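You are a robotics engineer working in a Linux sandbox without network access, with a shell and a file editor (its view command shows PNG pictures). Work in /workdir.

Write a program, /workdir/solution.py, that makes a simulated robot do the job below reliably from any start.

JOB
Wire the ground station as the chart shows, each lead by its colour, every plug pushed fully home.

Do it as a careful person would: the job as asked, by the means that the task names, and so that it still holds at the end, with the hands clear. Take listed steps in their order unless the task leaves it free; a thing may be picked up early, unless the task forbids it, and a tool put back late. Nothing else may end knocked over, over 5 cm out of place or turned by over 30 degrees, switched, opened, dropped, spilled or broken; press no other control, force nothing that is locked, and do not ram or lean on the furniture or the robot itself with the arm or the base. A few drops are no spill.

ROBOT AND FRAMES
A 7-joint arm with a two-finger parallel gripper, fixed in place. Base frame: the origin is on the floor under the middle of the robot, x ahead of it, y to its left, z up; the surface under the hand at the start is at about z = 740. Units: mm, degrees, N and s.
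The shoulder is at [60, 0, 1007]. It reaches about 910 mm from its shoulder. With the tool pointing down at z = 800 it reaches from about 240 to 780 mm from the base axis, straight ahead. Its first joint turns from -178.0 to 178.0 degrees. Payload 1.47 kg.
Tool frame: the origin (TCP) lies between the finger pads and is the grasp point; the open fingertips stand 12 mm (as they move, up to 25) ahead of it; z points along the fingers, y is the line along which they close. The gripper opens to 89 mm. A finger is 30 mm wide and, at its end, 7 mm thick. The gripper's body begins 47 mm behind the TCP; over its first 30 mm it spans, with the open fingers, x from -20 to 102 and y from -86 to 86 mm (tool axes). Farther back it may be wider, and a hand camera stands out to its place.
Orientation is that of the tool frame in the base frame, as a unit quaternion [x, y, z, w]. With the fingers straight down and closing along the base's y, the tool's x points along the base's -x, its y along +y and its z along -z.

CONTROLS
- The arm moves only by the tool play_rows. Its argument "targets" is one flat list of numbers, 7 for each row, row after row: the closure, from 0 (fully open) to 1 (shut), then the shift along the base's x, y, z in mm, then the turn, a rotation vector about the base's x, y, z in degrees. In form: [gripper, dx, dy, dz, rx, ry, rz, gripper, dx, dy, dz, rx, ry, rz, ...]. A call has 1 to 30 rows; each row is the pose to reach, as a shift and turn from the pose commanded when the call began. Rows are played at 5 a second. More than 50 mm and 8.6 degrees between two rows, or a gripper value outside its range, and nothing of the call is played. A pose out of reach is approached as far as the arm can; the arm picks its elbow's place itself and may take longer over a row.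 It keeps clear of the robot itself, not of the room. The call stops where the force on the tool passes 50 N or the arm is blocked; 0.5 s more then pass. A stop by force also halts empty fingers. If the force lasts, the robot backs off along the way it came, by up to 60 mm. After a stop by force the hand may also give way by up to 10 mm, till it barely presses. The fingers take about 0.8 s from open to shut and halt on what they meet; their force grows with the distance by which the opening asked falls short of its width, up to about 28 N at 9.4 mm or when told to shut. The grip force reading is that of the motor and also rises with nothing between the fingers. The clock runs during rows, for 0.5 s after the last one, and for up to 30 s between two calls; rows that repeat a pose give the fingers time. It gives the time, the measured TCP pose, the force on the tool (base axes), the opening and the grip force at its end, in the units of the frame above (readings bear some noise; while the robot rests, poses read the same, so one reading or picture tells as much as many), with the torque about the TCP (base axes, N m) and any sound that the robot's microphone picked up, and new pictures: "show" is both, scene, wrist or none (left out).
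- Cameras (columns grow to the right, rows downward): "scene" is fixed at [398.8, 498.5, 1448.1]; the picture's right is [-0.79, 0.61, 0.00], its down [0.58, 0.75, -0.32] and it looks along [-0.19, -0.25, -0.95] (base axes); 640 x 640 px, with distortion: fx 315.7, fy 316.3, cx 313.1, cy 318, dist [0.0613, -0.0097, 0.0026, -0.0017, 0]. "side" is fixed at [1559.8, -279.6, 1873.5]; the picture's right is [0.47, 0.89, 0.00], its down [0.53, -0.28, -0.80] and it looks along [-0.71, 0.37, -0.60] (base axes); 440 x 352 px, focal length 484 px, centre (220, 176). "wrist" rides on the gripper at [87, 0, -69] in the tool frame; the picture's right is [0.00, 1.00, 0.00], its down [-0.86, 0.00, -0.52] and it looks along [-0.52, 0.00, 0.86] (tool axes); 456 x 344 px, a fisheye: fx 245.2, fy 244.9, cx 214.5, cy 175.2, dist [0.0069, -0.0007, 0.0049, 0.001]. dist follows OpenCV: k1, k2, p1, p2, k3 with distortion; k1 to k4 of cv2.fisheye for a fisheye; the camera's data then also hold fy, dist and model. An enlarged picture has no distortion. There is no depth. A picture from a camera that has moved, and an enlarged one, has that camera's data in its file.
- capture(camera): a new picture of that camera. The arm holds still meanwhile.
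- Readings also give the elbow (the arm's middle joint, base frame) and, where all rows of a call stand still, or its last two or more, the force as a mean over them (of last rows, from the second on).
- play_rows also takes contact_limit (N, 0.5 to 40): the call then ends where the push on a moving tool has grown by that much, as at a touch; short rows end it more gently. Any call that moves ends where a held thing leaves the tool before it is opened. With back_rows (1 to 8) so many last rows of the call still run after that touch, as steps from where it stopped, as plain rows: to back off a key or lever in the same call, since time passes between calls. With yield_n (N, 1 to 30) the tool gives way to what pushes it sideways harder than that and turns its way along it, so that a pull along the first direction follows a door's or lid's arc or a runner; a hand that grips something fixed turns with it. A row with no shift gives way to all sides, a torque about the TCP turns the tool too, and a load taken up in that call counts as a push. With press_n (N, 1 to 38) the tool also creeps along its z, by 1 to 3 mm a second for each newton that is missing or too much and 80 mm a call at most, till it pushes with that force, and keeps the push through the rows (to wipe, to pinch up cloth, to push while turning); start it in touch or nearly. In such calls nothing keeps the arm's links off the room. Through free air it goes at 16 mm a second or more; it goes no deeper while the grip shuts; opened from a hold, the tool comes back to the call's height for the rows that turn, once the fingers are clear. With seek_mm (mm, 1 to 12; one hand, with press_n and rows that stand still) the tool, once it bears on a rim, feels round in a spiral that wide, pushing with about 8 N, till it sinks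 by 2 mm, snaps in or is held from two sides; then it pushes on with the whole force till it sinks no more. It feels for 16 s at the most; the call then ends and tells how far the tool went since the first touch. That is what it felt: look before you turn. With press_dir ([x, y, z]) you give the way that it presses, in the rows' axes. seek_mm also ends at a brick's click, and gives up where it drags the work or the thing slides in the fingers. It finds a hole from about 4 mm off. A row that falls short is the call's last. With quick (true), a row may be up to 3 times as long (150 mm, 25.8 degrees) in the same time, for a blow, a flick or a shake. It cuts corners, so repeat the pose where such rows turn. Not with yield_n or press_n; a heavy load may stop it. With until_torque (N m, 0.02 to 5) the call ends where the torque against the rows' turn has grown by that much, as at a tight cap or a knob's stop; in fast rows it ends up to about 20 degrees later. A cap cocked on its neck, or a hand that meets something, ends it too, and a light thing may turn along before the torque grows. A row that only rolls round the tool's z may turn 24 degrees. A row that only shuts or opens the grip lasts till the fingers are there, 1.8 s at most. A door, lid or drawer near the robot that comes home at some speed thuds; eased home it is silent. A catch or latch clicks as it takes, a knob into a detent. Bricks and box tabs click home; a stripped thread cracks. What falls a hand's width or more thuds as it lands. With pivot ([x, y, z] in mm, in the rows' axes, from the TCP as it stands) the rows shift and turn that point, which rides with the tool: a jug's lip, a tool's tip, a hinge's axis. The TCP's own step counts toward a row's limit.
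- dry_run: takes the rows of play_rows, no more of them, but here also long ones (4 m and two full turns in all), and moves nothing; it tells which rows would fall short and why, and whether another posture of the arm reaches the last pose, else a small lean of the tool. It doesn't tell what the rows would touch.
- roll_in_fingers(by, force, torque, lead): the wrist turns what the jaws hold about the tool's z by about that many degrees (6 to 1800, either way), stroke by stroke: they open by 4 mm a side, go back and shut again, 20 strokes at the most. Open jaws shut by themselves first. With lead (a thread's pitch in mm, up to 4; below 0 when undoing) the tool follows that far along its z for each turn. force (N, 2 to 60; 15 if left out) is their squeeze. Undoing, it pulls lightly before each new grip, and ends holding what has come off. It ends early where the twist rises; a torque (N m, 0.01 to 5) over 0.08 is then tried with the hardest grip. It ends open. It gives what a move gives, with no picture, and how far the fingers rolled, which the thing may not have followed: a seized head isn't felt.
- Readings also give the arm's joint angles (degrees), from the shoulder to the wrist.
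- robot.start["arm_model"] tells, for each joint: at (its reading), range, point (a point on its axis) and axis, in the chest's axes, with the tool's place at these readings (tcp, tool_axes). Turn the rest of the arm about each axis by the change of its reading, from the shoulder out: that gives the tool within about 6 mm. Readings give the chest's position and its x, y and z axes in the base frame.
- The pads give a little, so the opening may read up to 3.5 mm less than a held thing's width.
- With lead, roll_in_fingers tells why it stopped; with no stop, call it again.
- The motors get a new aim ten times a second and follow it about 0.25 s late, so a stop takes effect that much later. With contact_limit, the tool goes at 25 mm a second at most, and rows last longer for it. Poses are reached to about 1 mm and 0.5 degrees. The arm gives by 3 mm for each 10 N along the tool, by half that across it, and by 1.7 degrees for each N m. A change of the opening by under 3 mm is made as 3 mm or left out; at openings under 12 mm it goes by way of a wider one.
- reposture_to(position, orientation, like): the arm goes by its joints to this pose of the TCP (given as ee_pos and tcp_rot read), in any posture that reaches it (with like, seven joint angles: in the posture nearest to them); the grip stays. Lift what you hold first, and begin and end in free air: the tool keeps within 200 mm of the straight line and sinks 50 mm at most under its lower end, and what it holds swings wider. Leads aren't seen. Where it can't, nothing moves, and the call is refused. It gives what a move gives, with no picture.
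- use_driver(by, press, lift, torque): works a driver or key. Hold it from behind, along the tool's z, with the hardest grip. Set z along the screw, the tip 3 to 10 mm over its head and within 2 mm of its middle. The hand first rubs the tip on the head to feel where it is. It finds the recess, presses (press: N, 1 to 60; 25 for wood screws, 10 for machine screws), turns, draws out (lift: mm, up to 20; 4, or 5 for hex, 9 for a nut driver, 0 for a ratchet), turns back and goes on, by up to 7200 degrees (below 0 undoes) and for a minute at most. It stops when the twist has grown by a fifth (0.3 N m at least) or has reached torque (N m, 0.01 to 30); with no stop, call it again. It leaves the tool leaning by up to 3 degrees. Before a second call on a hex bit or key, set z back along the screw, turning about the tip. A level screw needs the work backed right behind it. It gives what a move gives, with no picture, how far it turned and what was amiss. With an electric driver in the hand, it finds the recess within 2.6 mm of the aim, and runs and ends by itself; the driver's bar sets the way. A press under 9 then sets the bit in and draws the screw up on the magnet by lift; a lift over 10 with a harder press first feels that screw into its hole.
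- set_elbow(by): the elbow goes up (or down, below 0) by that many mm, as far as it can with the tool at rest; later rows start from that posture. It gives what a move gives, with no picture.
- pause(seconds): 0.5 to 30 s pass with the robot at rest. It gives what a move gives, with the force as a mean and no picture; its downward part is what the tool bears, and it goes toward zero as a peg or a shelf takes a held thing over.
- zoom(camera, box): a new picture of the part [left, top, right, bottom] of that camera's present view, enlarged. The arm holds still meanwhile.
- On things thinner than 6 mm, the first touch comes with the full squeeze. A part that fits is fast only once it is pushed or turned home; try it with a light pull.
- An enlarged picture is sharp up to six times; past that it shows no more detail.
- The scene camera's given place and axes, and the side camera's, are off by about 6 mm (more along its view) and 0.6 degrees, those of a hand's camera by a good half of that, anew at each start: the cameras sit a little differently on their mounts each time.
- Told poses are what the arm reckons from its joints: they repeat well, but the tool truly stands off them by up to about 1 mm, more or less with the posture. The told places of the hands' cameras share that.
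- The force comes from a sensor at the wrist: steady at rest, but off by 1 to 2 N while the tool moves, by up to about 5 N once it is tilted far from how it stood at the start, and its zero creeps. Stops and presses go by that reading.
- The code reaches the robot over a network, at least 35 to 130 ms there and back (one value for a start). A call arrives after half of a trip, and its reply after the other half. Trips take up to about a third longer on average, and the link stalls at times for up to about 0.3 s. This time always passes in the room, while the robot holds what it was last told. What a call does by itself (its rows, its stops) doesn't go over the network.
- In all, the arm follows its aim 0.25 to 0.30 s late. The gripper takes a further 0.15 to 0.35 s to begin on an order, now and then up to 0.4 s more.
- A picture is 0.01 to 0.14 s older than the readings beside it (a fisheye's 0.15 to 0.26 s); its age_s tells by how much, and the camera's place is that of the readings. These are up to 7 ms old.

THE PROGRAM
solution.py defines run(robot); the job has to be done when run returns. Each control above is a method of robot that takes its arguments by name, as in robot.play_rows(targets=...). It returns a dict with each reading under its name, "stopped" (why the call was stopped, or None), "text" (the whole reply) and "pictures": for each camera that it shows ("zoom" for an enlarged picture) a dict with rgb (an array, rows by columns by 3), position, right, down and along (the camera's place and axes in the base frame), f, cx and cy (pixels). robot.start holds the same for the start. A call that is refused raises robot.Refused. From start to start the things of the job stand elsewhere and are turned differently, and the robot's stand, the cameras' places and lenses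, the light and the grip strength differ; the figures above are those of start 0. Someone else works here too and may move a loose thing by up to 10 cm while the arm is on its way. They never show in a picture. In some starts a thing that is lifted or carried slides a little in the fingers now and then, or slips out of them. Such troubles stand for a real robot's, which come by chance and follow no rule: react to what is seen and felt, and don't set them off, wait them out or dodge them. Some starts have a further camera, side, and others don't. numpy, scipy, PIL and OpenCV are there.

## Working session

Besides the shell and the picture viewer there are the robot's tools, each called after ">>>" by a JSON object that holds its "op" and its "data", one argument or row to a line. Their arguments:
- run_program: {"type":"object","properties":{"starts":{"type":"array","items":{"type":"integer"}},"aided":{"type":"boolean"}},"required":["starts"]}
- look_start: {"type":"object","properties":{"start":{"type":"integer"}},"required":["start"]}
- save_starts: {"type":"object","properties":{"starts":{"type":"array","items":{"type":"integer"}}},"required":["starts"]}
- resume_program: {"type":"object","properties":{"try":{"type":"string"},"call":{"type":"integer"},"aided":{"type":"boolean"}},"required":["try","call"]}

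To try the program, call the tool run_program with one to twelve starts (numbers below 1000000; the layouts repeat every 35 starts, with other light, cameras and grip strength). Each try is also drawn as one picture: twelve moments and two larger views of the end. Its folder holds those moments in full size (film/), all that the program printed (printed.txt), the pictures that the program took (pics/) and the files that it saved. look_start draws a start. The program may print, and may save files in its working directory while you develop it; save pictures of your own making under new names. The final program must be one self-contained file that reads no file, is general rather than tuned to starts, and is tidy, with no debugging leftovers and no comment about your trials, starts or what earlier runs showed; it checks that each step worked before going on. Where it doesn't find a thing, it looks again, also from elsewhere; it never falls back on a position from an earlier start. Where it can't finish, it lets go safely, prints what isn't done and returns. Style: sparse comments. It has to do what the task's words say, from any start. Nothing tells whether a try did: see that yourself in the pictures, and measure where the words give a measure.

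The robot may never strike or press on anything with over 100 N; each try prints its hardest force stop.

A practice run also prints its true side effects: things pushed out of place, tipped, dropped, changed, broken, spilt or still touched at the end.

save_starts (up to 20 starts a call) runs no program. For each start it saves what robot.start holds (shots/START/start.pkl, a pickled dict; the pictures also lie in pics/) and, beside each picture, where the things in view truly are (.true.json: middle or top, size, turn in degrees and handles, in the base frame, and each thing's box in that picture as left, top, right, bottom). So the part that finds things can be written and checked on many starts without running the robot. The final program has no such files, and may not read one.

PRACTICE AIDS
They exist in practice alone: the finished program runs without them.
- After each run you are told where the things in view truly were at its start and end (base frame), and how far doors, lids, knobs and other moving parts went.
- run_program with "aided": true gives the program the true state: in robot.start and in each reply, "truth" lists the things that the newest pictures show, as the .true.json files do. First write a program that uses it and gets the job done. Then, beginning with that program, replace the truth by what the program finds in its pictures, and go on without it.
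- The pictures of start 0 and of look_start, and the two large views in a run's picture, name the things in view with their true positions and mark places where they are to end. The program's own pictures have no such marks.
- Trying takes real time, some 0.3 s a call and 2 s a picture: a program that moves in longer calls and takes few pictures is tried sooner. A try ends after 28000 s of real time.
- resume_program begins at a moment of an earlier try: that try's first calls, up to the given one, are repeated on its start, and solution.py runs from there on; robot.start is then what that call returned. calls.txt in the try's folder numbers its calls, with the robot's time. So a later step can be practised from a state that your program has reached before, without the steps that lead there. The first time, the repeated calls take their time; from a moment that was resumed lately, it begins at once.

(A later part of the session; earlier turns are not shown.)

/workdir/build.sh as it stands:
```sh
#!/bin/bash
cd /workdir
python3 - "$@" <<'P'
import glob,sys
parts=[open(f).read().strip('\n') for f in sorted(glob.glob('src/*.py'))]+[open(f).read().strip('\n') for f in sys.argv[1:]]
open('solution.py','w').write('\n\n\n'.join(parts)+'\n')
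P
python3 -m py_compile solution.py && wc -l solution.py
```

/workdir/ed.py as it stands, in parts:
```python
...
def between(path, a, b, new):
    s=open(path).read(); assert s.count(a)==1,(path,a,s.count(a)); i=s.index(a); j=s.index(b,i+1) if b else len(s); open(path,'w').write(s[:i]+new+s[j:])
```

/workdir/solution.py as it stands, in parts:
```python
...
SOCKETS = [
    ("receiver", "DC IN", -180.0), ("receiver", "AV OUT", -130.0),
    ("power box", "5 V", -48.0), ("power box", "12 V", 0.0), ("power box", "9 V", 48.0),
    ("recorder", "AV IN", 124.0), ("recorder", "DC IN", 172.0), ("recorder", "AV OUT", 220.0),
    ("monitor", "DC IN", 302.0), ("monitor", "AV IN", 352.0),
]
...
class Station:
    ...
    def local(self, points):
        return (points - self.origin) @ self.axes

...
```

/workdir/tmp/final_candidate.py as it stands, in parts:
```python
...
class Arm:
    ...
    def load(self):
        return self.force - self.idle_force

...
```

>>> {"op": "run_program", "data": {
  "starts": [353,349,357,350,366,367]
}}

```text
start 353: the program ran to its end; ended at 1097 s after 665 calls; force stops 1, the hardest at 50 N; side effects: none; picture: runs/068_start353/film.png
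truly, at the start (base frame, mm): red lead middle [167.0, 333.0, 743.0]; red plug middle [-75.0, 332.0, 746.0], turned 91.0 degrees; red plug middle [410.0, 335.0, 746.0], turned -90.0 degrees; yellow lead middle [342.0, 512.0, 743.0]; yellow plug middle [98.0, 500.0, 746.0], turned 98.0 degrees; yellow plug middle [587.0, 524.0, 746.0], turned -87.0 degrees; blue lead middle [73.0, 510.0, 744.0]; blue plug middle [-166.0, 545.0, 746.0], turned 82.0 degrees; blue plug middle [310.0, 462.0, 746.0], turned -95.0 degrees; orange lead middle [243.0, 434.0, 743.0]; orange plug middle [1.0, 429.0, 746.0], turned 91.0 degrees; orange plug middle [486.0, 438.0, 746.0], turned -89.0 degrees; purple lead middle [99.0, 461.0, 743.0]; purple plug middle [-143.0, 430.0, 746.0], turned 100.0 degrees; purple plug middle [334.0, 521.0, 746.0], turned -69.0 degrees
truly, at the end (base frame, mm): red lead middle [55.0, 416.0, 758.0]; red plug middle [-70.0, 525.0, 780.0], turned 0.0 degrees; red plug middle [110.0, 525.0, 780.0], turned 0.0 degrees; yellow lead middle [143.0, 455.0, 762.0]; yellow plug middle [-20.0, 527.0, 780.0], turned 0.0 degrees; yellow plug middle [234.0, 527.0, 780.0], turned 0.0 degrees; blue lead middle [130.0, 432.0, 755.0]; blue plug middle [62.0, 525.0, 780.0], turned 0.0 degrees; blue plug middle [282.0, 525.0, 780.0], turned -1.0 degrees; orange lead middle [291.0, 413.0, 758.0]; orange plug middle [158.0, 525.0, 780.0], turned 0.0 degrees; orange plug middle [412.0, 525.0, 780.0], turned 0.0 degrees; purple lead middle [323.0, 465.0, 762.0]; purple plug middle [330.0, 527.0, 780.0], turned -1.0 degrees; purple plug middle [462.0, 527.0, 780.0], turned 0.0 degrees
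All leads are plugged in as the chart shows.

start 349: the program ran to its end; ended at 1066 s after 676 calls; force stops 0; side effects: none; picture: runs/068_start349/film.png
truly, at the start (base frame, mm): red lead middle [167.0, 378.0, 743.0]; red plug middle [-75.0, 388.0, 746.0], turned 88.0 degrees; red plug middle [410.0, 369.0, 746.0], turned -92.0 degrees; yellow lead middle [473.0, 539.0, 743.0]; yellow plug middle [229.0, 549.0, 746.0], turned 88.0 degrees; yellow plug middle [717.0, 530.0, 746.0], turned -88.0 degrees; blue lead middle [350.0, 507.0, 744.0]; blue plug middle [118.0, 442.0, 746.0], turned 94.0 degrees; blue plug middle [581.0, 581.0, 746.0], turned -78.0 degrees; orange lead middle [377.0, 455.0, 744.0]; orange plug middle [144.0, 505.0, 746.0], turned 72.0 degrees; orange plug middle [614.0, 474.0, 746.0], turned -79.0 degrees; purple lead middle [174.0, 571.0, 743.0]; purple plug middle [-70.0, 597.0, 746.0], turned 82.0 degrees; purple plug middle [418.0, 569.0, 746.0], turned -84.0 degrees
truly, at the end (base frame, mm): red lead middle [121.0, 453.0, 758.0]; red plug middle [30.0, 575.0, 780.0], turned 0.0 degrees; red plug middle [210.0, 575.0, 780.0], turned 0.0 degrees; yellow lead middle [244.0, 480.0, 763.0]; yellow plug middle [80.0, 577.0, 780.0], turned 0.0 degrees; yellow plug middle [334.0, 577.0, 780.0], turned 0.0 degrees; blue lead middle [270.0, 462.0, 755.0]; blue plug middle [162.0, 575.0, 780.0], turned 0.0 degrees; blue plug middle [382.0, 575.0, 779.0], turned 0.0 degrees; orange lead middle [394.0, 469.0, 759.0]; orange plug middle [259.0, 575.0, 780.0], turned 3.0 degrees; orange plug middle [512.0, 575.0, 780.0], turned 0.0 degrees; purple lead middle [428.0, 494.0, 766.0]; purple plug middle [430.0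, 577.0, 780.0], turned -1.0 degrees; purple plug middle [562.0, 577.0, 780.0], turned 0.0 degrees
All leads are plugged in as the chart shows.

start 357: the program ran to its end; ended at 941 s after 601 calls; force stops 0; side effects: none; picture: runs/068_start357/film.png
truly, at the start (base frame, mm): red lead middle [145.0, 411.0, 743.0]; red plug middle [-98.0, 406.0, 746.0], turned 91.0 degrees; red plug middle [387.0, 415.0, 746.0], turned -89.0 degrees; yellow lead middle [408.0, 365.0, 743.0]; yellow plug middle [163.0, 361.0, 746.0], turned 91.0 degrees; yellow plug middle [653.0, 370.0, 746.0], turned -89.0 degrees; blue lead middle [164.0, 485.0, 743.0]; blue plug middle [-79.0, 491.0, 746.0], turned 89.0 degrees; blue plug middle [406.0, 480.0, 746.0], turned -91.0 degrees; orange lead middle [368.0, 434.0, 743.0]; orange plug middle [125.0, 445.0, 746.0], turned 87.0 degrees; orange plug middle [610.0, 423.0, 746.0], turned -93.0 degrees; purple lead middle [238.0, 510.0, 743.0]; purple plug middle [-7.0, 515.0, 746.0], turned 89.0 degrees; purple plug middle [483.0, 505.0, 746.0], turned -91.0 degrees
truly, at the end (base frame, mm): red lead middle [162.0, 423.0, 759.0]; red plug middle [30.0, 525.0, 780.0], turned 0.0 degrees; red plug middle [210.0, 525.0, 780.0], turned 1.0 degrees; yellow lead middle [236.0, 423.0, 755.0]; yellow plug middle [80.0, 527.0, 780.0], turned 1.0 degrees; yellow plug middle [334.0, 527.0, 780.0], turned 0.0 degrees; blue lead middle [244.0, 428.0, 755.0]; blue plug middle [162.0, 525.0, 780.0], turned 0.0 degrees; blue plug middle [382.0, 525.0, 780.0], turned 0.0 degrees; orange lead middle [377.0, 414.0, 758.0]; orange plug middle [258.0, 525.0, 780.0], turned 0.0 degrees; orange plug middle [512.0,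 525.0, 780.0], turned 0.0 degrees; purple lead middle [434.0, 441.0, 761.0]; purple plug middle [430.0, 527.0, 780.0], turned 0.0 degrees; purple plug middle [562.0, 527.0, 780.0], turned 0.0 degrees
All leads are plugged in as the chart shows.

start 350: the program ran to its end; ended at 1038 s after 674 calls; force stops 0; side effects: none; picture: runs/068_start350/film.png
truly, at the start (base frame, mm): red lead middle [265.0, 430.0, 743.0]; red plug middle [23.0, 415.0, 746.0], turned 94.0 degrees; red plug middle [507.0, 450.0, 747.0], turned -83.0 degrees; yellow lead middle [339.0, 290.0, 743.0]; yellow plug middle [94.0, 307.0, 746.0], turned 86.0 degrees; yellow plug middle [583.0, 273.0, 746.0], turned -94.0 degrees; blue lead middle [259.0, 346.0, 743.0]; blue plug middle [17.0, 338.0, 746.0], turned 92.0 degrees; blue plug middle [502.0, 354.0, 746.0], turned -88.0 degrees; orange lead middle [493.0, 418.0, 743.0]; orange plug middle [250.0, 415.0, 746.0], turned 93.0 degrees; orange plug middle [735.0, 412.0, 746.0], turned -92.0 degrees; purple lead middle [359.0, 443.0, 743.0]; purple plug middle [114.0, 450.0, 746.0], turned 89.0 degrees; purple plug middle [603.0, 438.0, 746.0], turned -85.0 degrees
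truly, at the end (base frame, mm): red lead middle [268.0, 393.0, 757.0]; red plug middle [130.0, 475.0, 780.0], turned 0.0 degrees; red plug middle [310.0, 475.0, 780.0], turned 0.0 degrees; yellow lead middle [287.0, 367.0, 758.0]; yellow plug middle [180.0, 477.0, 780.0], turned 0.0 degrees; yellow plug middle [434.0, 477.0, 780.0], turned 0.0 degrees; blue lead middle [372.0, 357.0, 757.0]; blue plug middle [262.0, 475.0, 779.0], turned 0.0 degrees; blue plug middle [482.0, 475.0, 780.0], turned 0.0 degrees; orange lead middle [494.0, 376.0, 754.0]; orange plug middle [358.0, 475.0, 780.0], turned 0.0 degrees; orange plug middle [612.0, 475.0, 780.0], turned 0.0 degrees; purple lead middle [566.0, 356.0, 758.0]; purple plug middle [530.0, 477.0, 780.0], turned 0.0 degrees; purple plug middle [662.0, 477.0, 780.0], turned 0.0 degrees
All leads are plugged in as the chart shows.

start 366: the program ran to its end; ended at 932 s after 620 calls; force stops 0; side effects: none; picture: runs/068_start366/film.png
truly, at the start (base frame, mm): red lead middle [182.0, 390.0, 743.0]; red plug middle [-57.0, 352.0, 746.0], turned 93.0 degrees; red plug middle [422.0, 430.0, 746.0], turned -81.0 degrees; yellow lead middle [327.0, 329.0, 743.0]; yellow plug middle [83.0, 308.0, 746.0], turned 97.0 degrees; yellow plug middle [572.0, 340.0, 746.0], turned -88.0 degrees; blue lead middle [145.0, 333.0, 743.0]; blue plug middle [-97.0, 308.0, 746.0], turned 96.0 degrees; blue plug middle [386.0, 357.0, 746.0], turned -84.0 degrees; orange lead middle [273.0, 372.0, 743.0]; orange plug middle [31.0, 379.0, 747.0], turned 83.0 degrees; orange plug middle [516.0, 371.0, 746.0], turned -90.0 degrees; purple lead middle [351.0, 458.0, 743.0]; purple plug middle [106.0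, 457.0, 746.0], turned 90.0 degrees; purple plug middle [596.0, 458.0, 746.0], turned -90.0 degrees
truly, at the end (base frame, mm): red lead middle [170.0, 383.0, 760.0]; red plug middle [30.0, 475.0, 780.0], turned 0.0 degrees; red plug middle [210.0, 475.0, 780.0], turned 1.0 degrees; yellow lead middle [207.0, 380.0, 762.0]; yellow plug middle [80.0, 477.0, 780.0], turned 0.0 degrees; yellow plug middle [334.0, 477.0, 780.0], turned 1.0 degrees; blue lead middle [271.0, 357.0, 757.0]; blue plug middle [162.0, 475.0, 780.0], turned 1.0 degrees; blue plug middle [382.0, 475.0, 780.0], turned 0.0 degrees; orange lead middle [390.0, 365.0, 758.0]; orange plug middle [258.0, 475.0, 780.0], turned 0.0 degrees; orange plug middle [512.0, 475.0, 779.0], turned 0.0 degrees; purple lead middle [449.0, 385.0, 758.0]; purple plug middle [430.0, 477.0, 780.0], turned -1.0 degrees; purple plug middle [562.0, 477.0, 780.0], turned 0.0 degrees
All leads are plugged in as the chart shows.

start 367: the program ran to its end; ended at 920 s after 599 calls; force stops 0; side effects: none; picture: runs/068_start367/film.png
truly, at the start (base frame, mm): red lead middle [250.0, 333.0, 743.0]; red plug middle [7.0, 331.0, 746.0], turned 91.0 degrees; red plug middle [493.0, 336.0, 746.0], turned -89.0 degrees; yellow lead middle [356.0, 424.0, 744.0]; yellow plug middle [119.0, 368.0, 746.0], turned 95.0 degrees; yellow plug middle [590.0, 495.0, 746.0], turned -74.0 degrees; blue lead middle [220.0, 409.0, 744.0]; blue plug middle [-21.0, 412.0, 746.0], turned 99.0 degrees; blue plug middle [461.0, 394.0, 746.0], turned -90.0 degrees; orange lead middle [381.0, 439.0, 745.0]; orange plug middle [140.0, 443.0, 746.0], turned 97.0 degrees; orange plug middle [623.0, 437.0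, 746.0], turned -88.0 degrees; purple lead middle [194.0, 427.0, 743.0]; purple plug middle [-43.0, 378.0, 746.0], turned 90.0 degrees; purple plug middle [428.0, 499.0, 746.0], turned -74.0 degrees
truly, at the end (base frame, mm): red lead middle [155.0, 417.0, 757.0]; red plug middle [30.0, 525.0, 780.0], turned 0.0 degrees; red plug middle [210.0, 525.0, 780.0], turned 1.0 degrees; yellow lead middle [237.0, 432.0, 755.0]; yellow plug middle [80.0, 527.0, 780.0], turned 0.0 degrees; yellow plug middle [334.0, 527.0, 780.0], turned 0.0 degrees; blue lead middle [272.0, 408.0, 757.0]; blue plug middle [162.0, 525.0, 779.0], turned 0.0 degrees; blue plug middle [382.0, 525.0, 780.0], turned 0.0 degrees; orange lead middle [372.0, 419.0, 756.0]; orange plug middle [258.0, 525.0, 780.0], turned -1.0 degrees; orange plug middle [512.0, 525.0, 780.0], turned 0.0 degrees; purple lead middle [455.0, 417.0, 757.0]; purple plug middle [430.0, 527.0, 780.0], turned 0.0 degrees; purple plug middle [562.0, 527.0, 780.0], turned 0.0 degrees
All leads are plugged in as the chart shows.
```

```bash
cd /workdir && python3 rs.py runs/068_start* | cut -c1-150; grep -n "stopped" runs/068_start353/trace.txt | grep -v "touch" | cut -c1-200; N=$(grep -n "stopped" runs/068_start353/trace.txt | grep -v touch | grep rows | head -1 | cut -d: -f1); sed -n "$((N-10)),$((N+6))p" runs/068_start353/trace.txt | cut -c1-150
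```

```text
== runs/068_start349 14
#234 orange 4 (10,0,0,0,4) c2.8/0.38 t0.28 o13.3 !orange lead got caught or sl
#314 purple 9 (10,20,0,-8,0) c6.6/0.0 tug(12,20,([157,-25]),([-169,-106])) t-0.73 o13.9 laid[,297,-135,6]
#346 purple 9 (47,0,0,0,0) c0.3/0.0 t0.08 o12.7 IN missing p
#497 blue 2 (10,0,0,0,0) c0.0/0.0 t-0.12 o12.7 IN missing p
#551 blue 6 !blue plug is no longer there missing p
#576 blue 6 nograsp tug(4,0,([274,-63]),([-107,-53])) t0.16 o3.1 TUG CAUGHT [ 185.5 -105.8  142.4] [ 1.
#616 blue 6 (10,0,0,0,0) c0.1/0.0 t-0.22 o12.7 IN real 1960 s, cpu 70 s, sim 1066 s
== runs/068_start350 14
#88 red 3 (10,8,0,0,0) c2.3/0.46 t0.29 o18.2 !fingers didn't shut on what 
#112 red 3 (28,8,0,0,0) c4.1/0.57 tug(14,0,([-101,-89]),([-30,-25])) t1.28 o17.9 !fingers didn't shut on what 
#340 purple 7 (10,-8,0,0,0) c3.4/0.7 tug(5,0,([117,-103]),([191,-58])) t0.26 o3.0 TUG
#371 purple 7 (10,0,0,0,4) c2.3/0.22 t0.18 o12.9 x x IN
#537 blue 6 (37,0,0,0,0) c5.9/1.22 tug(3,0,([82,-146.]),([-108,-50])) t0.16 o3.0 TUG
#616 blue 2 (10,0,0,0,0) c0.3/0.0 t0.28 o13.3 IN real 1658 s, cpu 53 s, sim 1038 s
== runs/068_start353 14
#87 yellow 1 (0,14,180,22,0) c8.0/0.41 tug(12,20,([68,-30.]),([63.,-189])) t3.11 o13.9 laid[,-8,-145,6]
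#266 purple 7 (10,0,0,0,4) c2.7/0.34 t0.28 o17.2 !fingers didn't shut on what 
#443 orange 4 (0,0,180,22,0) c5.4/0.15 tug(3,0,([78,-127]),([195,-41])) t0.26 o3.2 TUG
#572 blue 2 (19,0,180,12,0) c5.4/0.0 tug(9,0,([-13.,-69]),([155,-126])) t0.38 o13.3 no way to no way to laid[-239,-95,6]
#606 blue 2 (10,8,0,0,0) c0.6/0.0 t-0.05 o13.3 IN real 1866 s, cpu 62 s, sim 1096 s
== runs/068_start357 12
#184 purple 9 (10,14,12,0,0) c4.7/0.0 tug(10,20,([221,-32.]),([-141,-168])) t-0.31 o14.5 laid[,272,-155,6]
#512 orange 4 (47,0,0,0,0) c7.9/1.65 tug(3,0,([52.,-148]),([191,-57])) t0.36 o3.1 TUG!
#543 orange 4 (10,0,0,0,4) c3.3/0.5 t-0.02 o13.2 IN real 1650 s, cpu 56 s, sim 941 s
== runs/068_start366 13
#330 purple 9 (0,26,0,0,0) c6.9/0.0 tug(11,20,([235,-32.]),([-128,-153])) t-0.88 o15.1 laid[353,-95,6]
#410 purple 7 (10,-8,-12,0,0) c1.8/0.0 tug(3,0,([112,-94]),([170,-57.])) t6.96 o0.0 !fingers didn't shut on what 
#435 purple 7 (10,-8,-12,0,0) c1.8/0.0 tug(5,0,([142,-105]),([172,-50])) t0.16 o3.1 TUG!
#560 blue 2 (10,0,0,0,0) c0.5/0.0 t0.08 o12.9 IN real 1663 s, cpu 53 s, sim 932 s
== runs/068_start367 12
#183 purple 7 (0,0,180,12,4) c6.4/0.2 tug(7,0,([64.,-120.]),([108,51])) t0.46 o3.3 TUG!
#214 purple 7 (0,0,180,12,0) c4.5/0.06 t0.61 o12.9 laid[,10,-165,6]
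#543 blue 6 (10,0,0,0,4) c2.3/0.23 t-1.12 o13.2 IN real 1723 s, cpu 49 s, sim 920 s
371:   #277 455s rows [-66.2 -79.2  33.5] [-0.31, 0.2, 2.21] 17.2 [  86   18    3  131   17   32 -104] stopped in row 1: passed its limit at 50 N (the readings are 
. close [-0.5  0.7  0. ] ((10, 0, 0, 0, 4), 2.7, 'clutter', 0.34, 'bite', 89)
. passes False -50.14 -80.24 220.0
. hover costs [0.1 0.1 0.2] [0.  0.1 0. ]
   #270 446s rp [-67.2 -81.3  97. ] [  87   10    1  129   14   43 -104] dq 2   
   #273 pic
. refine [-0.3 -0.5  0. ] -3.7
   #274 448s rows [-66.1 -80.7  79.6] [-0.1, 0.0, 0.6] 18.9 [  87   11    1  130   15   40 -102]  
   #275 450s rows [-65.7 -80.9  50.7] [-0.2, 0.2, 0.6] 18.9 [  87   15    2  131   16   35 -103]  
   #276 453s rows [-66.1 -80.4  32.5] [-0.3, 0.3, 0.9] 18.9 [  86   18    3  131   17   32 -104]  
. touch 0.28
   #277 455s rows [-66.2 -79.2  33.5] [-0.31, 0.2, 2.21] 17.2 [  86   18    3  131   17   32 -104] stopped in row 1: passed its limit at 50 N (the rea
. opening 17.2
. TROUBLE the fingers didn't shut on what they were to take
   #278 457s rows [-66.2 -79.2  34.3] [-0.08, 0.05, 0.68] 21.6 [  86   18    3  131   17   33 -104]  
   #279 458s rows [-66.2 -79.7  57.9] [-0.1, 0.2, 0.5] 21.6 [  86   14    3  131   16   36 -102]  
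   #280 467s rows [-66.7 -79.5 250.6] [-0.3, -0.1, 0.6] 21.6 [ 83  -3   4 117  11  66 -96]  
   #281 471s rp [-149.7 -185.5  269.8] [156 -43 -38 142 -37  65  47] dq 6   
```

```bash
cd /workdir && python3 - <<'E'
import pickle,cv2,numpy as np
L=pickle.load(open('runs/068_start353/log.pkl','rb'))
ims=[cv2.resize(k['pic']['rgb'][...,::-1],(480,400)) for t,k in L if t=='pic' and 266<k['n']<300][:2]
print([k['n'] for t,k in L if t=='pic' and 266<k['n']<300])
cv2.imwrite('tmp/m353.png',np.hstack(ims))
E
sed -n 274,279p runs/068_start353/calls.txt; grep -A22 "^ *#281 " runs/068_start353/trace.txt | grep "^\." | cut -c1-120 | head -5
cat > exp11.py <<'E'
def run(robot):
    r = robot.play_rows(targets=[1, 0, 0, 0, 0, 0, 0] * 7)
    print(r["text"][:700])
E
./build.sh exp11.py
```

```text
[269, 273, 293, 297]
274 448.4 s play_rows
275 450.5 s play_rows
276 453.4 s play_rows
277 454.8 s play_rows
278 456.9 s play_rows
279 458.4 s play_rows
. survey #290 [0, 1, 5, 9] 6
. option purple 7 [-76. -77.] 90 20.9 ((10, 0, 0, 0, 0), 1.0)
. === next purple 7
. close [0.3 1.1 0. ] ((10, 0, 0, 0, 0), 0.4, 'clutter', 0.1, 'bite', 181)
. passes False -50.89 -78.38 220.0
1894 solution.py
```

View /workdir/tmp/m353.png

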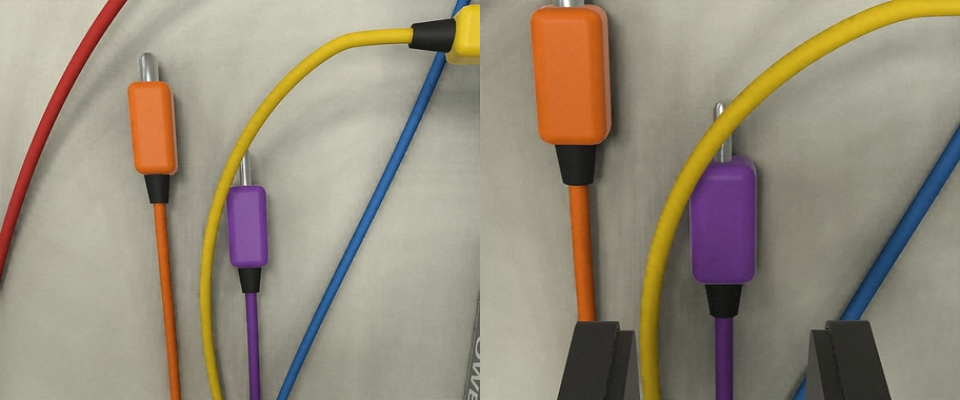

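>>> {"op": "resume_program", "data": {
  "try": "068_start353",
  "call": 276
}}

```text
start 353: the program ran to its end; ended at 455 s after 1 calls; force stops 1, the hardest at 50 N; side effects: gs yellow lead is still touched; picture: runs/069_start353/film.png
truly, at the start (base frame, mm): red lead middle [167.0, 333.0, 743.0]; red plug middle [-75.0, 332.0, 746.0], turned 91.0 degrees; red plug middle [410.0, 335.0, 746.0], turned -90.0 degrees; yellow lead middle [342.0, 512.0, 743.0]; yellow plug middle [98.0, 500.0, 746.0], turned 98.0 degrees; yellow plug middle [587.0, 524.0, 746.0], turned -87.0 degrees; blue lead middle [73.0, 510.0, 744.0]; blue plug middle [-166.0, 545.0, 746.0], turned 82.0 degrees; blue plug middle [310.0, 462.0, 746.0], turned -95.0 degrees; orange lead middle [243.0, 434.0, 743.0]; orange plug middle [1.0, 429.0, 746.0], turned 91.0 degrees; orange plug middle [486.0, 438.0, 746.0], turned -89.0 degrees; purple lead middle [99.0, 461.0, 743.0]; purple plug middle [-143.0, 430.0, 746.0], turned 100.0 degrees; purple plug middle [334.0, 521.0, 746.0], turned -69.0 degrees
truly, at the end (base frame, mm): red lead middle [85.0, 384.0, 750.0]; red plug middle [-70.0, 525.0, 780.0], turned 0.0 degrees; red plug middle [316.0, 341.0, 746.0], turned -93.0 degrees; yellow lead middle [144.0, 459.0, 757.0]; yellow plug middle [-20.0, 527.0, 780.0], turned 0.0 degrees; yellow plug middle [234.0, 527.0, 780.0], turned 0.0 degrees; blue lead middle [68.0, 489.0, 744.0]; blue plug middle [-168.0, 546.0, 746.0], turned 82.0 degrees; blue plug middle [305.0, 451.0, 746.0], turned -90.0 degrees; orange lead middle [243.0, 434.0, 743.0]; orange plug middle [1.0, 429.0, 746.0], turned 91.0 degrees; orange plug middle [486.0, 438.0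, 746.0], turned -89.0 degrees; purple lead middle [274.0, 458.0, 754.0]; purple plug middle [32.0, 462.0, 746.0], turned 89.0 degrees; purple plug middle [462.0, 527.0, 780.0], turned -1.0 degrees
clock: 454.8
ee_pos: [43.8, 460.2, 773.6]
tcp_rot: [0.015, 0.996, 0.004, -0.088]
wrist_force: [-0.2, -0.1, 0.6]
mean force: [-0.31, 0.2, 2.21]
wrist_torque: [0.05, -0.03, -0.01]
opening: 17.2
grasp_force: 0.0
joint angles: [86.2, 17.7, 2.9, 130.7, 17.3, 32.4, -104.0]
elbow: [66.1, 139.0, 1269.9]
joints allow a turn about the tool's z of: [270.0, -120.0]
chest position: [-0.1, -0.0, 1007.1]
chest axes: [[1.0, 0.0, 0.0], [0.0, 1.0, 0.0], [0.0, 0.0, 1.0]]
stops so far: 1, the hardest at 50 N
stopped in row 1: the force on the tool passed its limit at 50 N (the readings are from after the stop); the commanded pose is now the measured one
```

```bash
cd /workdir && cat > exp11.py <<'E'
def run(robot):
    def go(o, n=3, **k):
        r = robot.play_rows(targets=[1 - o / 88.8, 0, 0, 0, 0, 0, 0] * n, **k)
        print(o, r["clock"], r["ee_pos"], r["wrist_force"], r.get("mean force"), r["opening"], r["grasp_force"], (r["stopped"] or "")[:70])
    for o in (15.8, 12.5, 0, 19, 0, 19, 0):
        go(o)
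E
./build.sh exp11.py
```

```text
1897 solution.py
```

>>> {"op": "resume_program", "data": {
  "try": "068_start353",
  "call": 276
}}

```text
start 353: the program ran to its end; ended at 465 s after 7 calls; force stops 0; side effects: gs purple lead a is still touched; gs yellow lead is still touched; picture: runs/070_start353/film.png
truly, at the start (base frame, mm): red lead middle [167.0, 333.0, 743.0]; red plug middle [-75.0, 332.0, 746.0], turned 91.0 degrees; red plug middle [410.0, 335.0, 746.0], turned -90.0 degrees; yellow lead middle [342.0, 512.0, 743.0]; yellow plug middle [98.0, 500.0, 746.0], turned 98.0 degrees; yellow plug middle [587.0, 524.0, 746.0], turned -87.0 degrees; blue lead middle [73.0, 510.0, 744.0]; blue plug middle [-166.0, 545.0, 746.0], turned 82.0 degrees; blue plug middle [310.0, 462.0, 746.0], turned -95.0 degrees; orange lead middle [243.0, 434.0, 743.0]; orange plug middle [1.0, 429.0, 746.0], turned 91.0 degrees; orange plug middle [486.0, 438.0, 746.0], turned -89.0 degrees; purple lead middle [99.0, 461.0, 743.0]; purple plug middle [-143.0, 430.0, 746.0], turned 100.0 degrees; purple plug middle [334.0, 521.0, 746.0], turned -69.0 degrees
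truly, at the end (base frame, mm): red lead middle [85.0, 384.0, 750.0]; red plug middle [-70.0, 525.0, 780.0], turned 0.0 degrees; red plug middle [316.0, 341.0, 746.0], turned -93.0 degrees; yellow lead middle [144.0, 460.0, 757.0]; yellow plug middle [-20.0, 527.0, 780.0], turned 1.0 degrees; yellow plug middle [234.0, 527.0, 780.0], turned 0.0 degrees; blue lead middle [68.0, 489.0, 744.0]; blue plug middle [-167.0, 546.0, 746.0], turned 82.0 degrees; blue plug middle [305.0, 451.0, 746.0], turned -90.0 degrees; orange lead middle [243.0, 434.0, 743.0]; orange plug middle [1.0, 429.0, 746.0], turned 91.0 degrees; orange plug middle [486.0, 438.0, 746.0], turned -89.0 degrees; purple lead middle [274.0, 458.0, 754.0]; purple plug middle [32.0, 459.0, 747.0], turned 88.0 degrees; purple plug middle [462.0, 527.0, 780.0], turned -1.0 degrees
15.8 454.7 [43.7, 458.7, 772.4] [-0.1, 0.4, 1.1] [-0.21, 0.28, 0.9] 16.3 0.5 
12.5 456.0 [43.7, 458.6, 772.4] [-0.2, 0.1, 0.8] [-0.2, 0.35, 0.91] 13.9 4.5 
0 457.7 [43.6, 458.9, 772.9] [-0.8, 0.3, 2.4] [-0.13, 0.15, 1.36] 13.3 27.9 
19 459.4 [43.6, 458.8, 772.3] [0.0, 0.2, 0.7] [-0.19, 0.16, 1.38] 19.2 0.0 
0 461.3 [43.6, 458.9, 772.3] [0.0, 0.5, 0.9] [-0.1, 0.34, 0.84] 12.8 27.9 
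19 463.0 [43.6, 458.9, 772.3] [-0.3, 0.3, 0.9] [-0.14, 0.31, 0.83] 18.9 0.1 
0 464.9 [43.6, 458.9, 772.3] [0.1, 0.3, 0.8] [-0.1, 0.26, 0.84] 12.8 27.9
```

```bash
cd /workdir && sed -i 's/    for o in (15.8, 12.5, 0, 19, 0, 19, 0):/    robot.play_rows(targets=[1 - 19.5 \/ 88.8, 0.3, 0.2, 0, 0, 0, 0] * 2)\n    for o in (0,):/' exp11.py && ./build.sh exp11.py
```

```text
1898 solution.py
```

>>> {"op": "resume_program", "data": {
  "try": "068_start353",
  "call": 276
}}

```text
start 353: the program ran to its end; ended at 456 s after 2 calls; force stops 0; side effects: gs purple lead a is still touched; gs yellow lead is still touched; picture: runs/071_start353/film.png
truly, at the start (base frame, mm): red lead middle [167.0, 333.0, 743.0]; red plug middle [-75.0, 332.0, 746.0], turned 91.0 degrees; red plug middle [410.0, 335.0, 746.0], turned -90.0 degrees; yellow lead middle [342.0, 512.0, 743.0]; yellow plug middle [98.0, 500.0, 746.0], turned 98.0 degrees; yellow plug middle [587.0, 524.0, 746.0], turned -87.0 degrees; blue lead middle [73.0, 510.0, 744.0]; blue plug middle [-166.0, 545.0, 746.0], turned 82.0 degrees; blue plug middle [310.0, 462.0, 746.0], turned -95.0 degrees; orange lead middle [243.0, 434.0, 743.0]; orange plug middle [1.0, 429.0, 746.0], turned 91.0 degrees; orange plug middle [486.0, 438.0, 746.0], turned -89.0 degrees; purple lead middle [99.0, 461.0, 743.0]; purple plug middle [-143.0, 430.0, 746.0], turned 100.0 degrees; purple plug middle [334.0, 521.0, 746.0], turned -69.0 degrees
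truly, at the end (base frame, mm): red lead middle [85.0, 384.0, 750.0]; red plug middle [-70.0, 525.0, 780.0], turned 0.0 degrees; red plug middle [316.0, 341.0, 746.0], turned -93.0 degrees; yellow lead middle [146.0, 461.0, 757.0]; yellow plug middle [-20.0, 527.0, 780.0], turned 0.0 degrees; yellow plug middle [234.0, 527.0, 780.0], turned 0.0 degrees; blue lead middle [68.0, 489.0, 744.0]; blue plug middle [-167.0, 546.0, 746.0], turned 82.0 degrees; blue plug middle [305.0, 451.0, 746.0], turned -90.0 degrees; orange lead middle [243.0, 434.0, 743.0]; orange plug middle [1.0, 429.0, 746.0], turned 91.0 degrees; orange plug middle [486.0, 438.0, 746.0], turned -89.0 degrees; purple lead middle [274.0, 458.0, 754.0]; purple plug middle [32.0, 460.0, 747.0], turned 88.0 degrees; purple plug middle [462.0, 527.0, 780.0], turned -1.0 degrees
0 456.4 [43.7, 458.8, 772.8] [-0.4, 0.6, 1.8] [-0.23, 0.36, 1.48] 13.3 28.2
```

```bash
cd /workdir && sed -i '/0.3, 0.2, 0, 0, 0, 0/d; s/for o in (0,):/for o in (12.5, 0):/' exp11.py && ./build.sh exp11.py
```

```text
1897 solution.py
```

>>> {"op": "resume_program", "data": {
  "try": "068_start353",
  "call": 276
}}

```text
start 353: the program ran to its end; ended at 457 s after 2 calls; force stops 0; side effects: gs purple lead a is still touched; gs yellow lead is still touched; picture: runs/072_start353/film.png
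truly, at the start (base frame, mm): red lead middle [167.0, 333.0, 743.0]; red plug middle [-75.0, 332.0, 746.0], turned 91.0 degrees; red plug middle [410.0, 335.0, 746.0], turned -90.0 degrees; yellow lead middle [342.0, 512.0, 743.0]; yellow plug middle [98.0, 500.0, 746.0], turned 98.0 degrees; yellow plug middle [587.0, 524.0, 746.0], turned -87.0 degrees; blue lead middle [73.0, 510.0, 744.0]; blue plug middle [-166.0, 545.0, 746.0], turned 82.0 degrees; blue plug middle [310.0, 462.0, 746.0], turned -95.0 degrees; orange lead middle [243.0, 434.0, 743.0]; orange plug middle [1.0, 429.0, 746.0], turned 91.0 degrees; orange plug middle [486.0, 438.0, 746.0], turned -89.0 degrees; purple lead middle [99.0, 461.0, 743.0]; purple plug middle [-143.0, 430.0, 746.0], turned 100.0 degrees; purple plug middle [334.0, 521.0, 746.0], turned -69.0 degrees
truly, at the end (base frame, mm): red lead middle [85.0, 384.0, 750.0]; red plug middle [-70.0, 525.0, 780.0], turned 0.0 degrees; red plug middle [316.0, 341.0, 746.0], turned -93.0 degrees; yellow lead middle [146.0, 461.0, 757.0]; yellow plug middle [-20.0, 527.0, 780.0], turned 0.0 degrees; yellow plug middle [234.0, 527.0, 780.0], turned 0.0 degrees; blue lead middle [68.0, 489.0, 744.0]; blue plug middle [-167.0, 546.0, 746.0], turned 82.0 degrees; blue plug middle [305.0, 451.0, 746.0], turned -90.0 degrees; orange lead middle [243.0, 434.0, 743.0]; orange plug middle [1.0, 429.0, 746.0], turned 91.0 degrees; orange plug middle [486.0, 438.0, 746.0], turned -89.0 degrees; purple lead middle [273.0, 458.0, 754.0]; purple plug middle [32.0, 460.0, 747.0], turned 87.0 degrees; purple plug middle [462.0, 527.0, 780.0], turned -1.0 degrees
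12.5 455.1 [43.7, 458.6, 772.4] [0.0, 0.1, 0.9] [-0.16, 0.28, 0.92] 13.6 4.6 
0 457.0 [43.2, 458.4, 773.1] [-1.0, -0.6, 3.0] [-0.29, 0.23, 2.26] 13.6 27.9
```

```bash
cd /workdir && python3 - <<'E'
from ed import between
between('src/70_job.py','    (x, y, _), (to, _, _) = station.local','        first, last = station.local(np.array([a, b]))','''    (x, y, _), (goal_x, _, _) = station.local(np.array([a + A @ tail, b + B @ tail]))
    passes_plug = any(min(x, goal_x) < SOCKETS[s][2] < max(x, goal_x) for s in station.filled)
    least_out = y + 85 if anchor is not None and passes_plug and y > -40 else 0
    detours = itertools.product((15, 45, 80, 130), (0, 25, 55, 90))
    for rise, out in sorted(detours, key=lambda detour: (detour[1] < least_out, sum(detour))):
''')
E
python3 final.py && python3 -m py_compile solution.py && cp solution.py tmp/final_073.py && md5sum solution.py && diff tmp/final_053.py solution.py; grep -n -E "open\(|pickle|truth|#" solution.py | head
```

```text
1855 lines; long: 0 []
7a07131ffe2b4746afe73b0d7c2b6892  solution.py
996c996
<         stroke = self.opening / 2 - PLUG_HALF[1]
---
>         stroke = (self.opening - width) / 2
1164,1165c1164,1165
< def cable_grasp(arm, spot, shift):
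<     """Upright fingers round a cable, if they have room there and where the shift takes them; else None."""
---
> def cable_grasp(arm, spot, shift, lean):
>     """Fingers round a cable, leaning to a side, if they have room there and where the shift takes them; else None."""
1167,1168c1167,1168
<     for skew in (0, 180):
<         grasp = Grasp(spot, Style(0, 0, skew, 4.5, 0), width=6.5)
---
>     for skew, roll in itertools.product((0, 180), {lean, -lean}):
>         grasp = Grasp(spot, Style(0, roll, skew, 4.5, 0), width=6.5)
1172c1172
<             grasp.cost = max(s[0] for s in strains) / 3
---
>             grasp.cost = max(s[0] for s in strains) / 3 + lean / 3
1203,1204c1203,1204
<     for cost, spot, shift in sorted(options, key=lambda o: o[0])[:300]:
<         grasp = cable_grasp(arm, spot, shift)
---
>     for lean, (cost, spot, shift) in itertools.product((0, 10, 20), sorted(options, key=lambda o: o[0])[:300]):
>         grasp = cable_grasp(arm, spot, shift, lean)
1319c1319,1322
<     """Lists of poses along which a held plug stays clear of the station and doesn't pull on its anchor."""
---
>     """Lists of poses along which a held plug stays clear of the station and doesn't pull on its anchor.
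> 
>     A cable that may run under a seated plug is first drawn well out from there, or it would hook round that plug.
>     """
1324c1327,1331
<     for rise, out in sorted(itertools.product((15, 45, 80, 130), (0, 25, 55, 90)), key=sum):
---
>     (x, y, _), (goal_x, _, _) = station.local(np.array([a + A @ tail, b + B @ tail]))
>     passes_plug = any(min(x, goal_x) < SOCKETS[s][2] < max(x, goal_x) for s in station.filled)
>     least_out = y + 85 if anchor is not None and passes_plug and y > -40 else 0
>     detours = itertools.product((15, 45, 80, 130), (0, 25, 55, 90))
>     for rise, out in sorted(detours, key=lambda detour: (detour[1] < least_out, sum(detour))):
1563c1570
<         """Take a lead by its cable and draw its plug to a better place."""
---
>         """Take a lead by its cable and draw its plug to a better place. A cable let go taut would stay on a finger."""
1568c1575
<         grasp = spot and cable_grasp(arm, spot, shift)
---
>         grasp = spot and cable_grasp(arm, spot, shift, abs(grasp.style.roll))
1574c1581,1584
<             arm.line(arm.p + shift, contact_limit=4)
---
>             start = arm.p
>             arm.line(start + shift, contact_limit=4)
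>             slack = min(40 if arm.stopped else 20, np.linalg.norm(arm.p - start))
>             arm.line(arm.p - slack * unit(shift), contact_limit=6)
1582c1592,1593
<                 return all(self.carry_to(pose, held.colour)
---
>                 passed = []
>                 return all(self.carry_to(pose, held, passed)
1586c1597
<     def carry_to(self, pose, colour):
---
>     def carry_to(self, pose, held, passed):
1588a1600
>         passed.append((arm.p, arm.R))
1594c1606,1607
<             raise Trouble(f"the {colour} lead got caught or slipped")
---
>             self.back_off(held, passed)
>             raise Trouble(f"the {held.colour} lead got caught or slipped")
1595a1609,1617
> 
>     def back_off(self, held, passed):
>         """Go back through the poses passed till the held plug is over free table."""
>         arm = self.arm
>         for pose in reversed(passed):
>             x, y, _ = arm.p + arm.R @ held.centre
>             if self.station.distance(np.array([x, y, TABLE + SOCKET_HEIGHT])) > 35:
>                 break
>             arm.line(*pose, contact_limit=8)
24:# Sockets in the order in which the chart draws them: device, label, place along the front.
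473:YIELD, TURN_YIELD = 0.35, 8.0  # mm for each N, degrees for each N m
1181:    # A plug at the table's edge only slides along it unless its cable is taken close by.
1746:        # Where a plug snapped home tells how deep the sockets truly lie.
```

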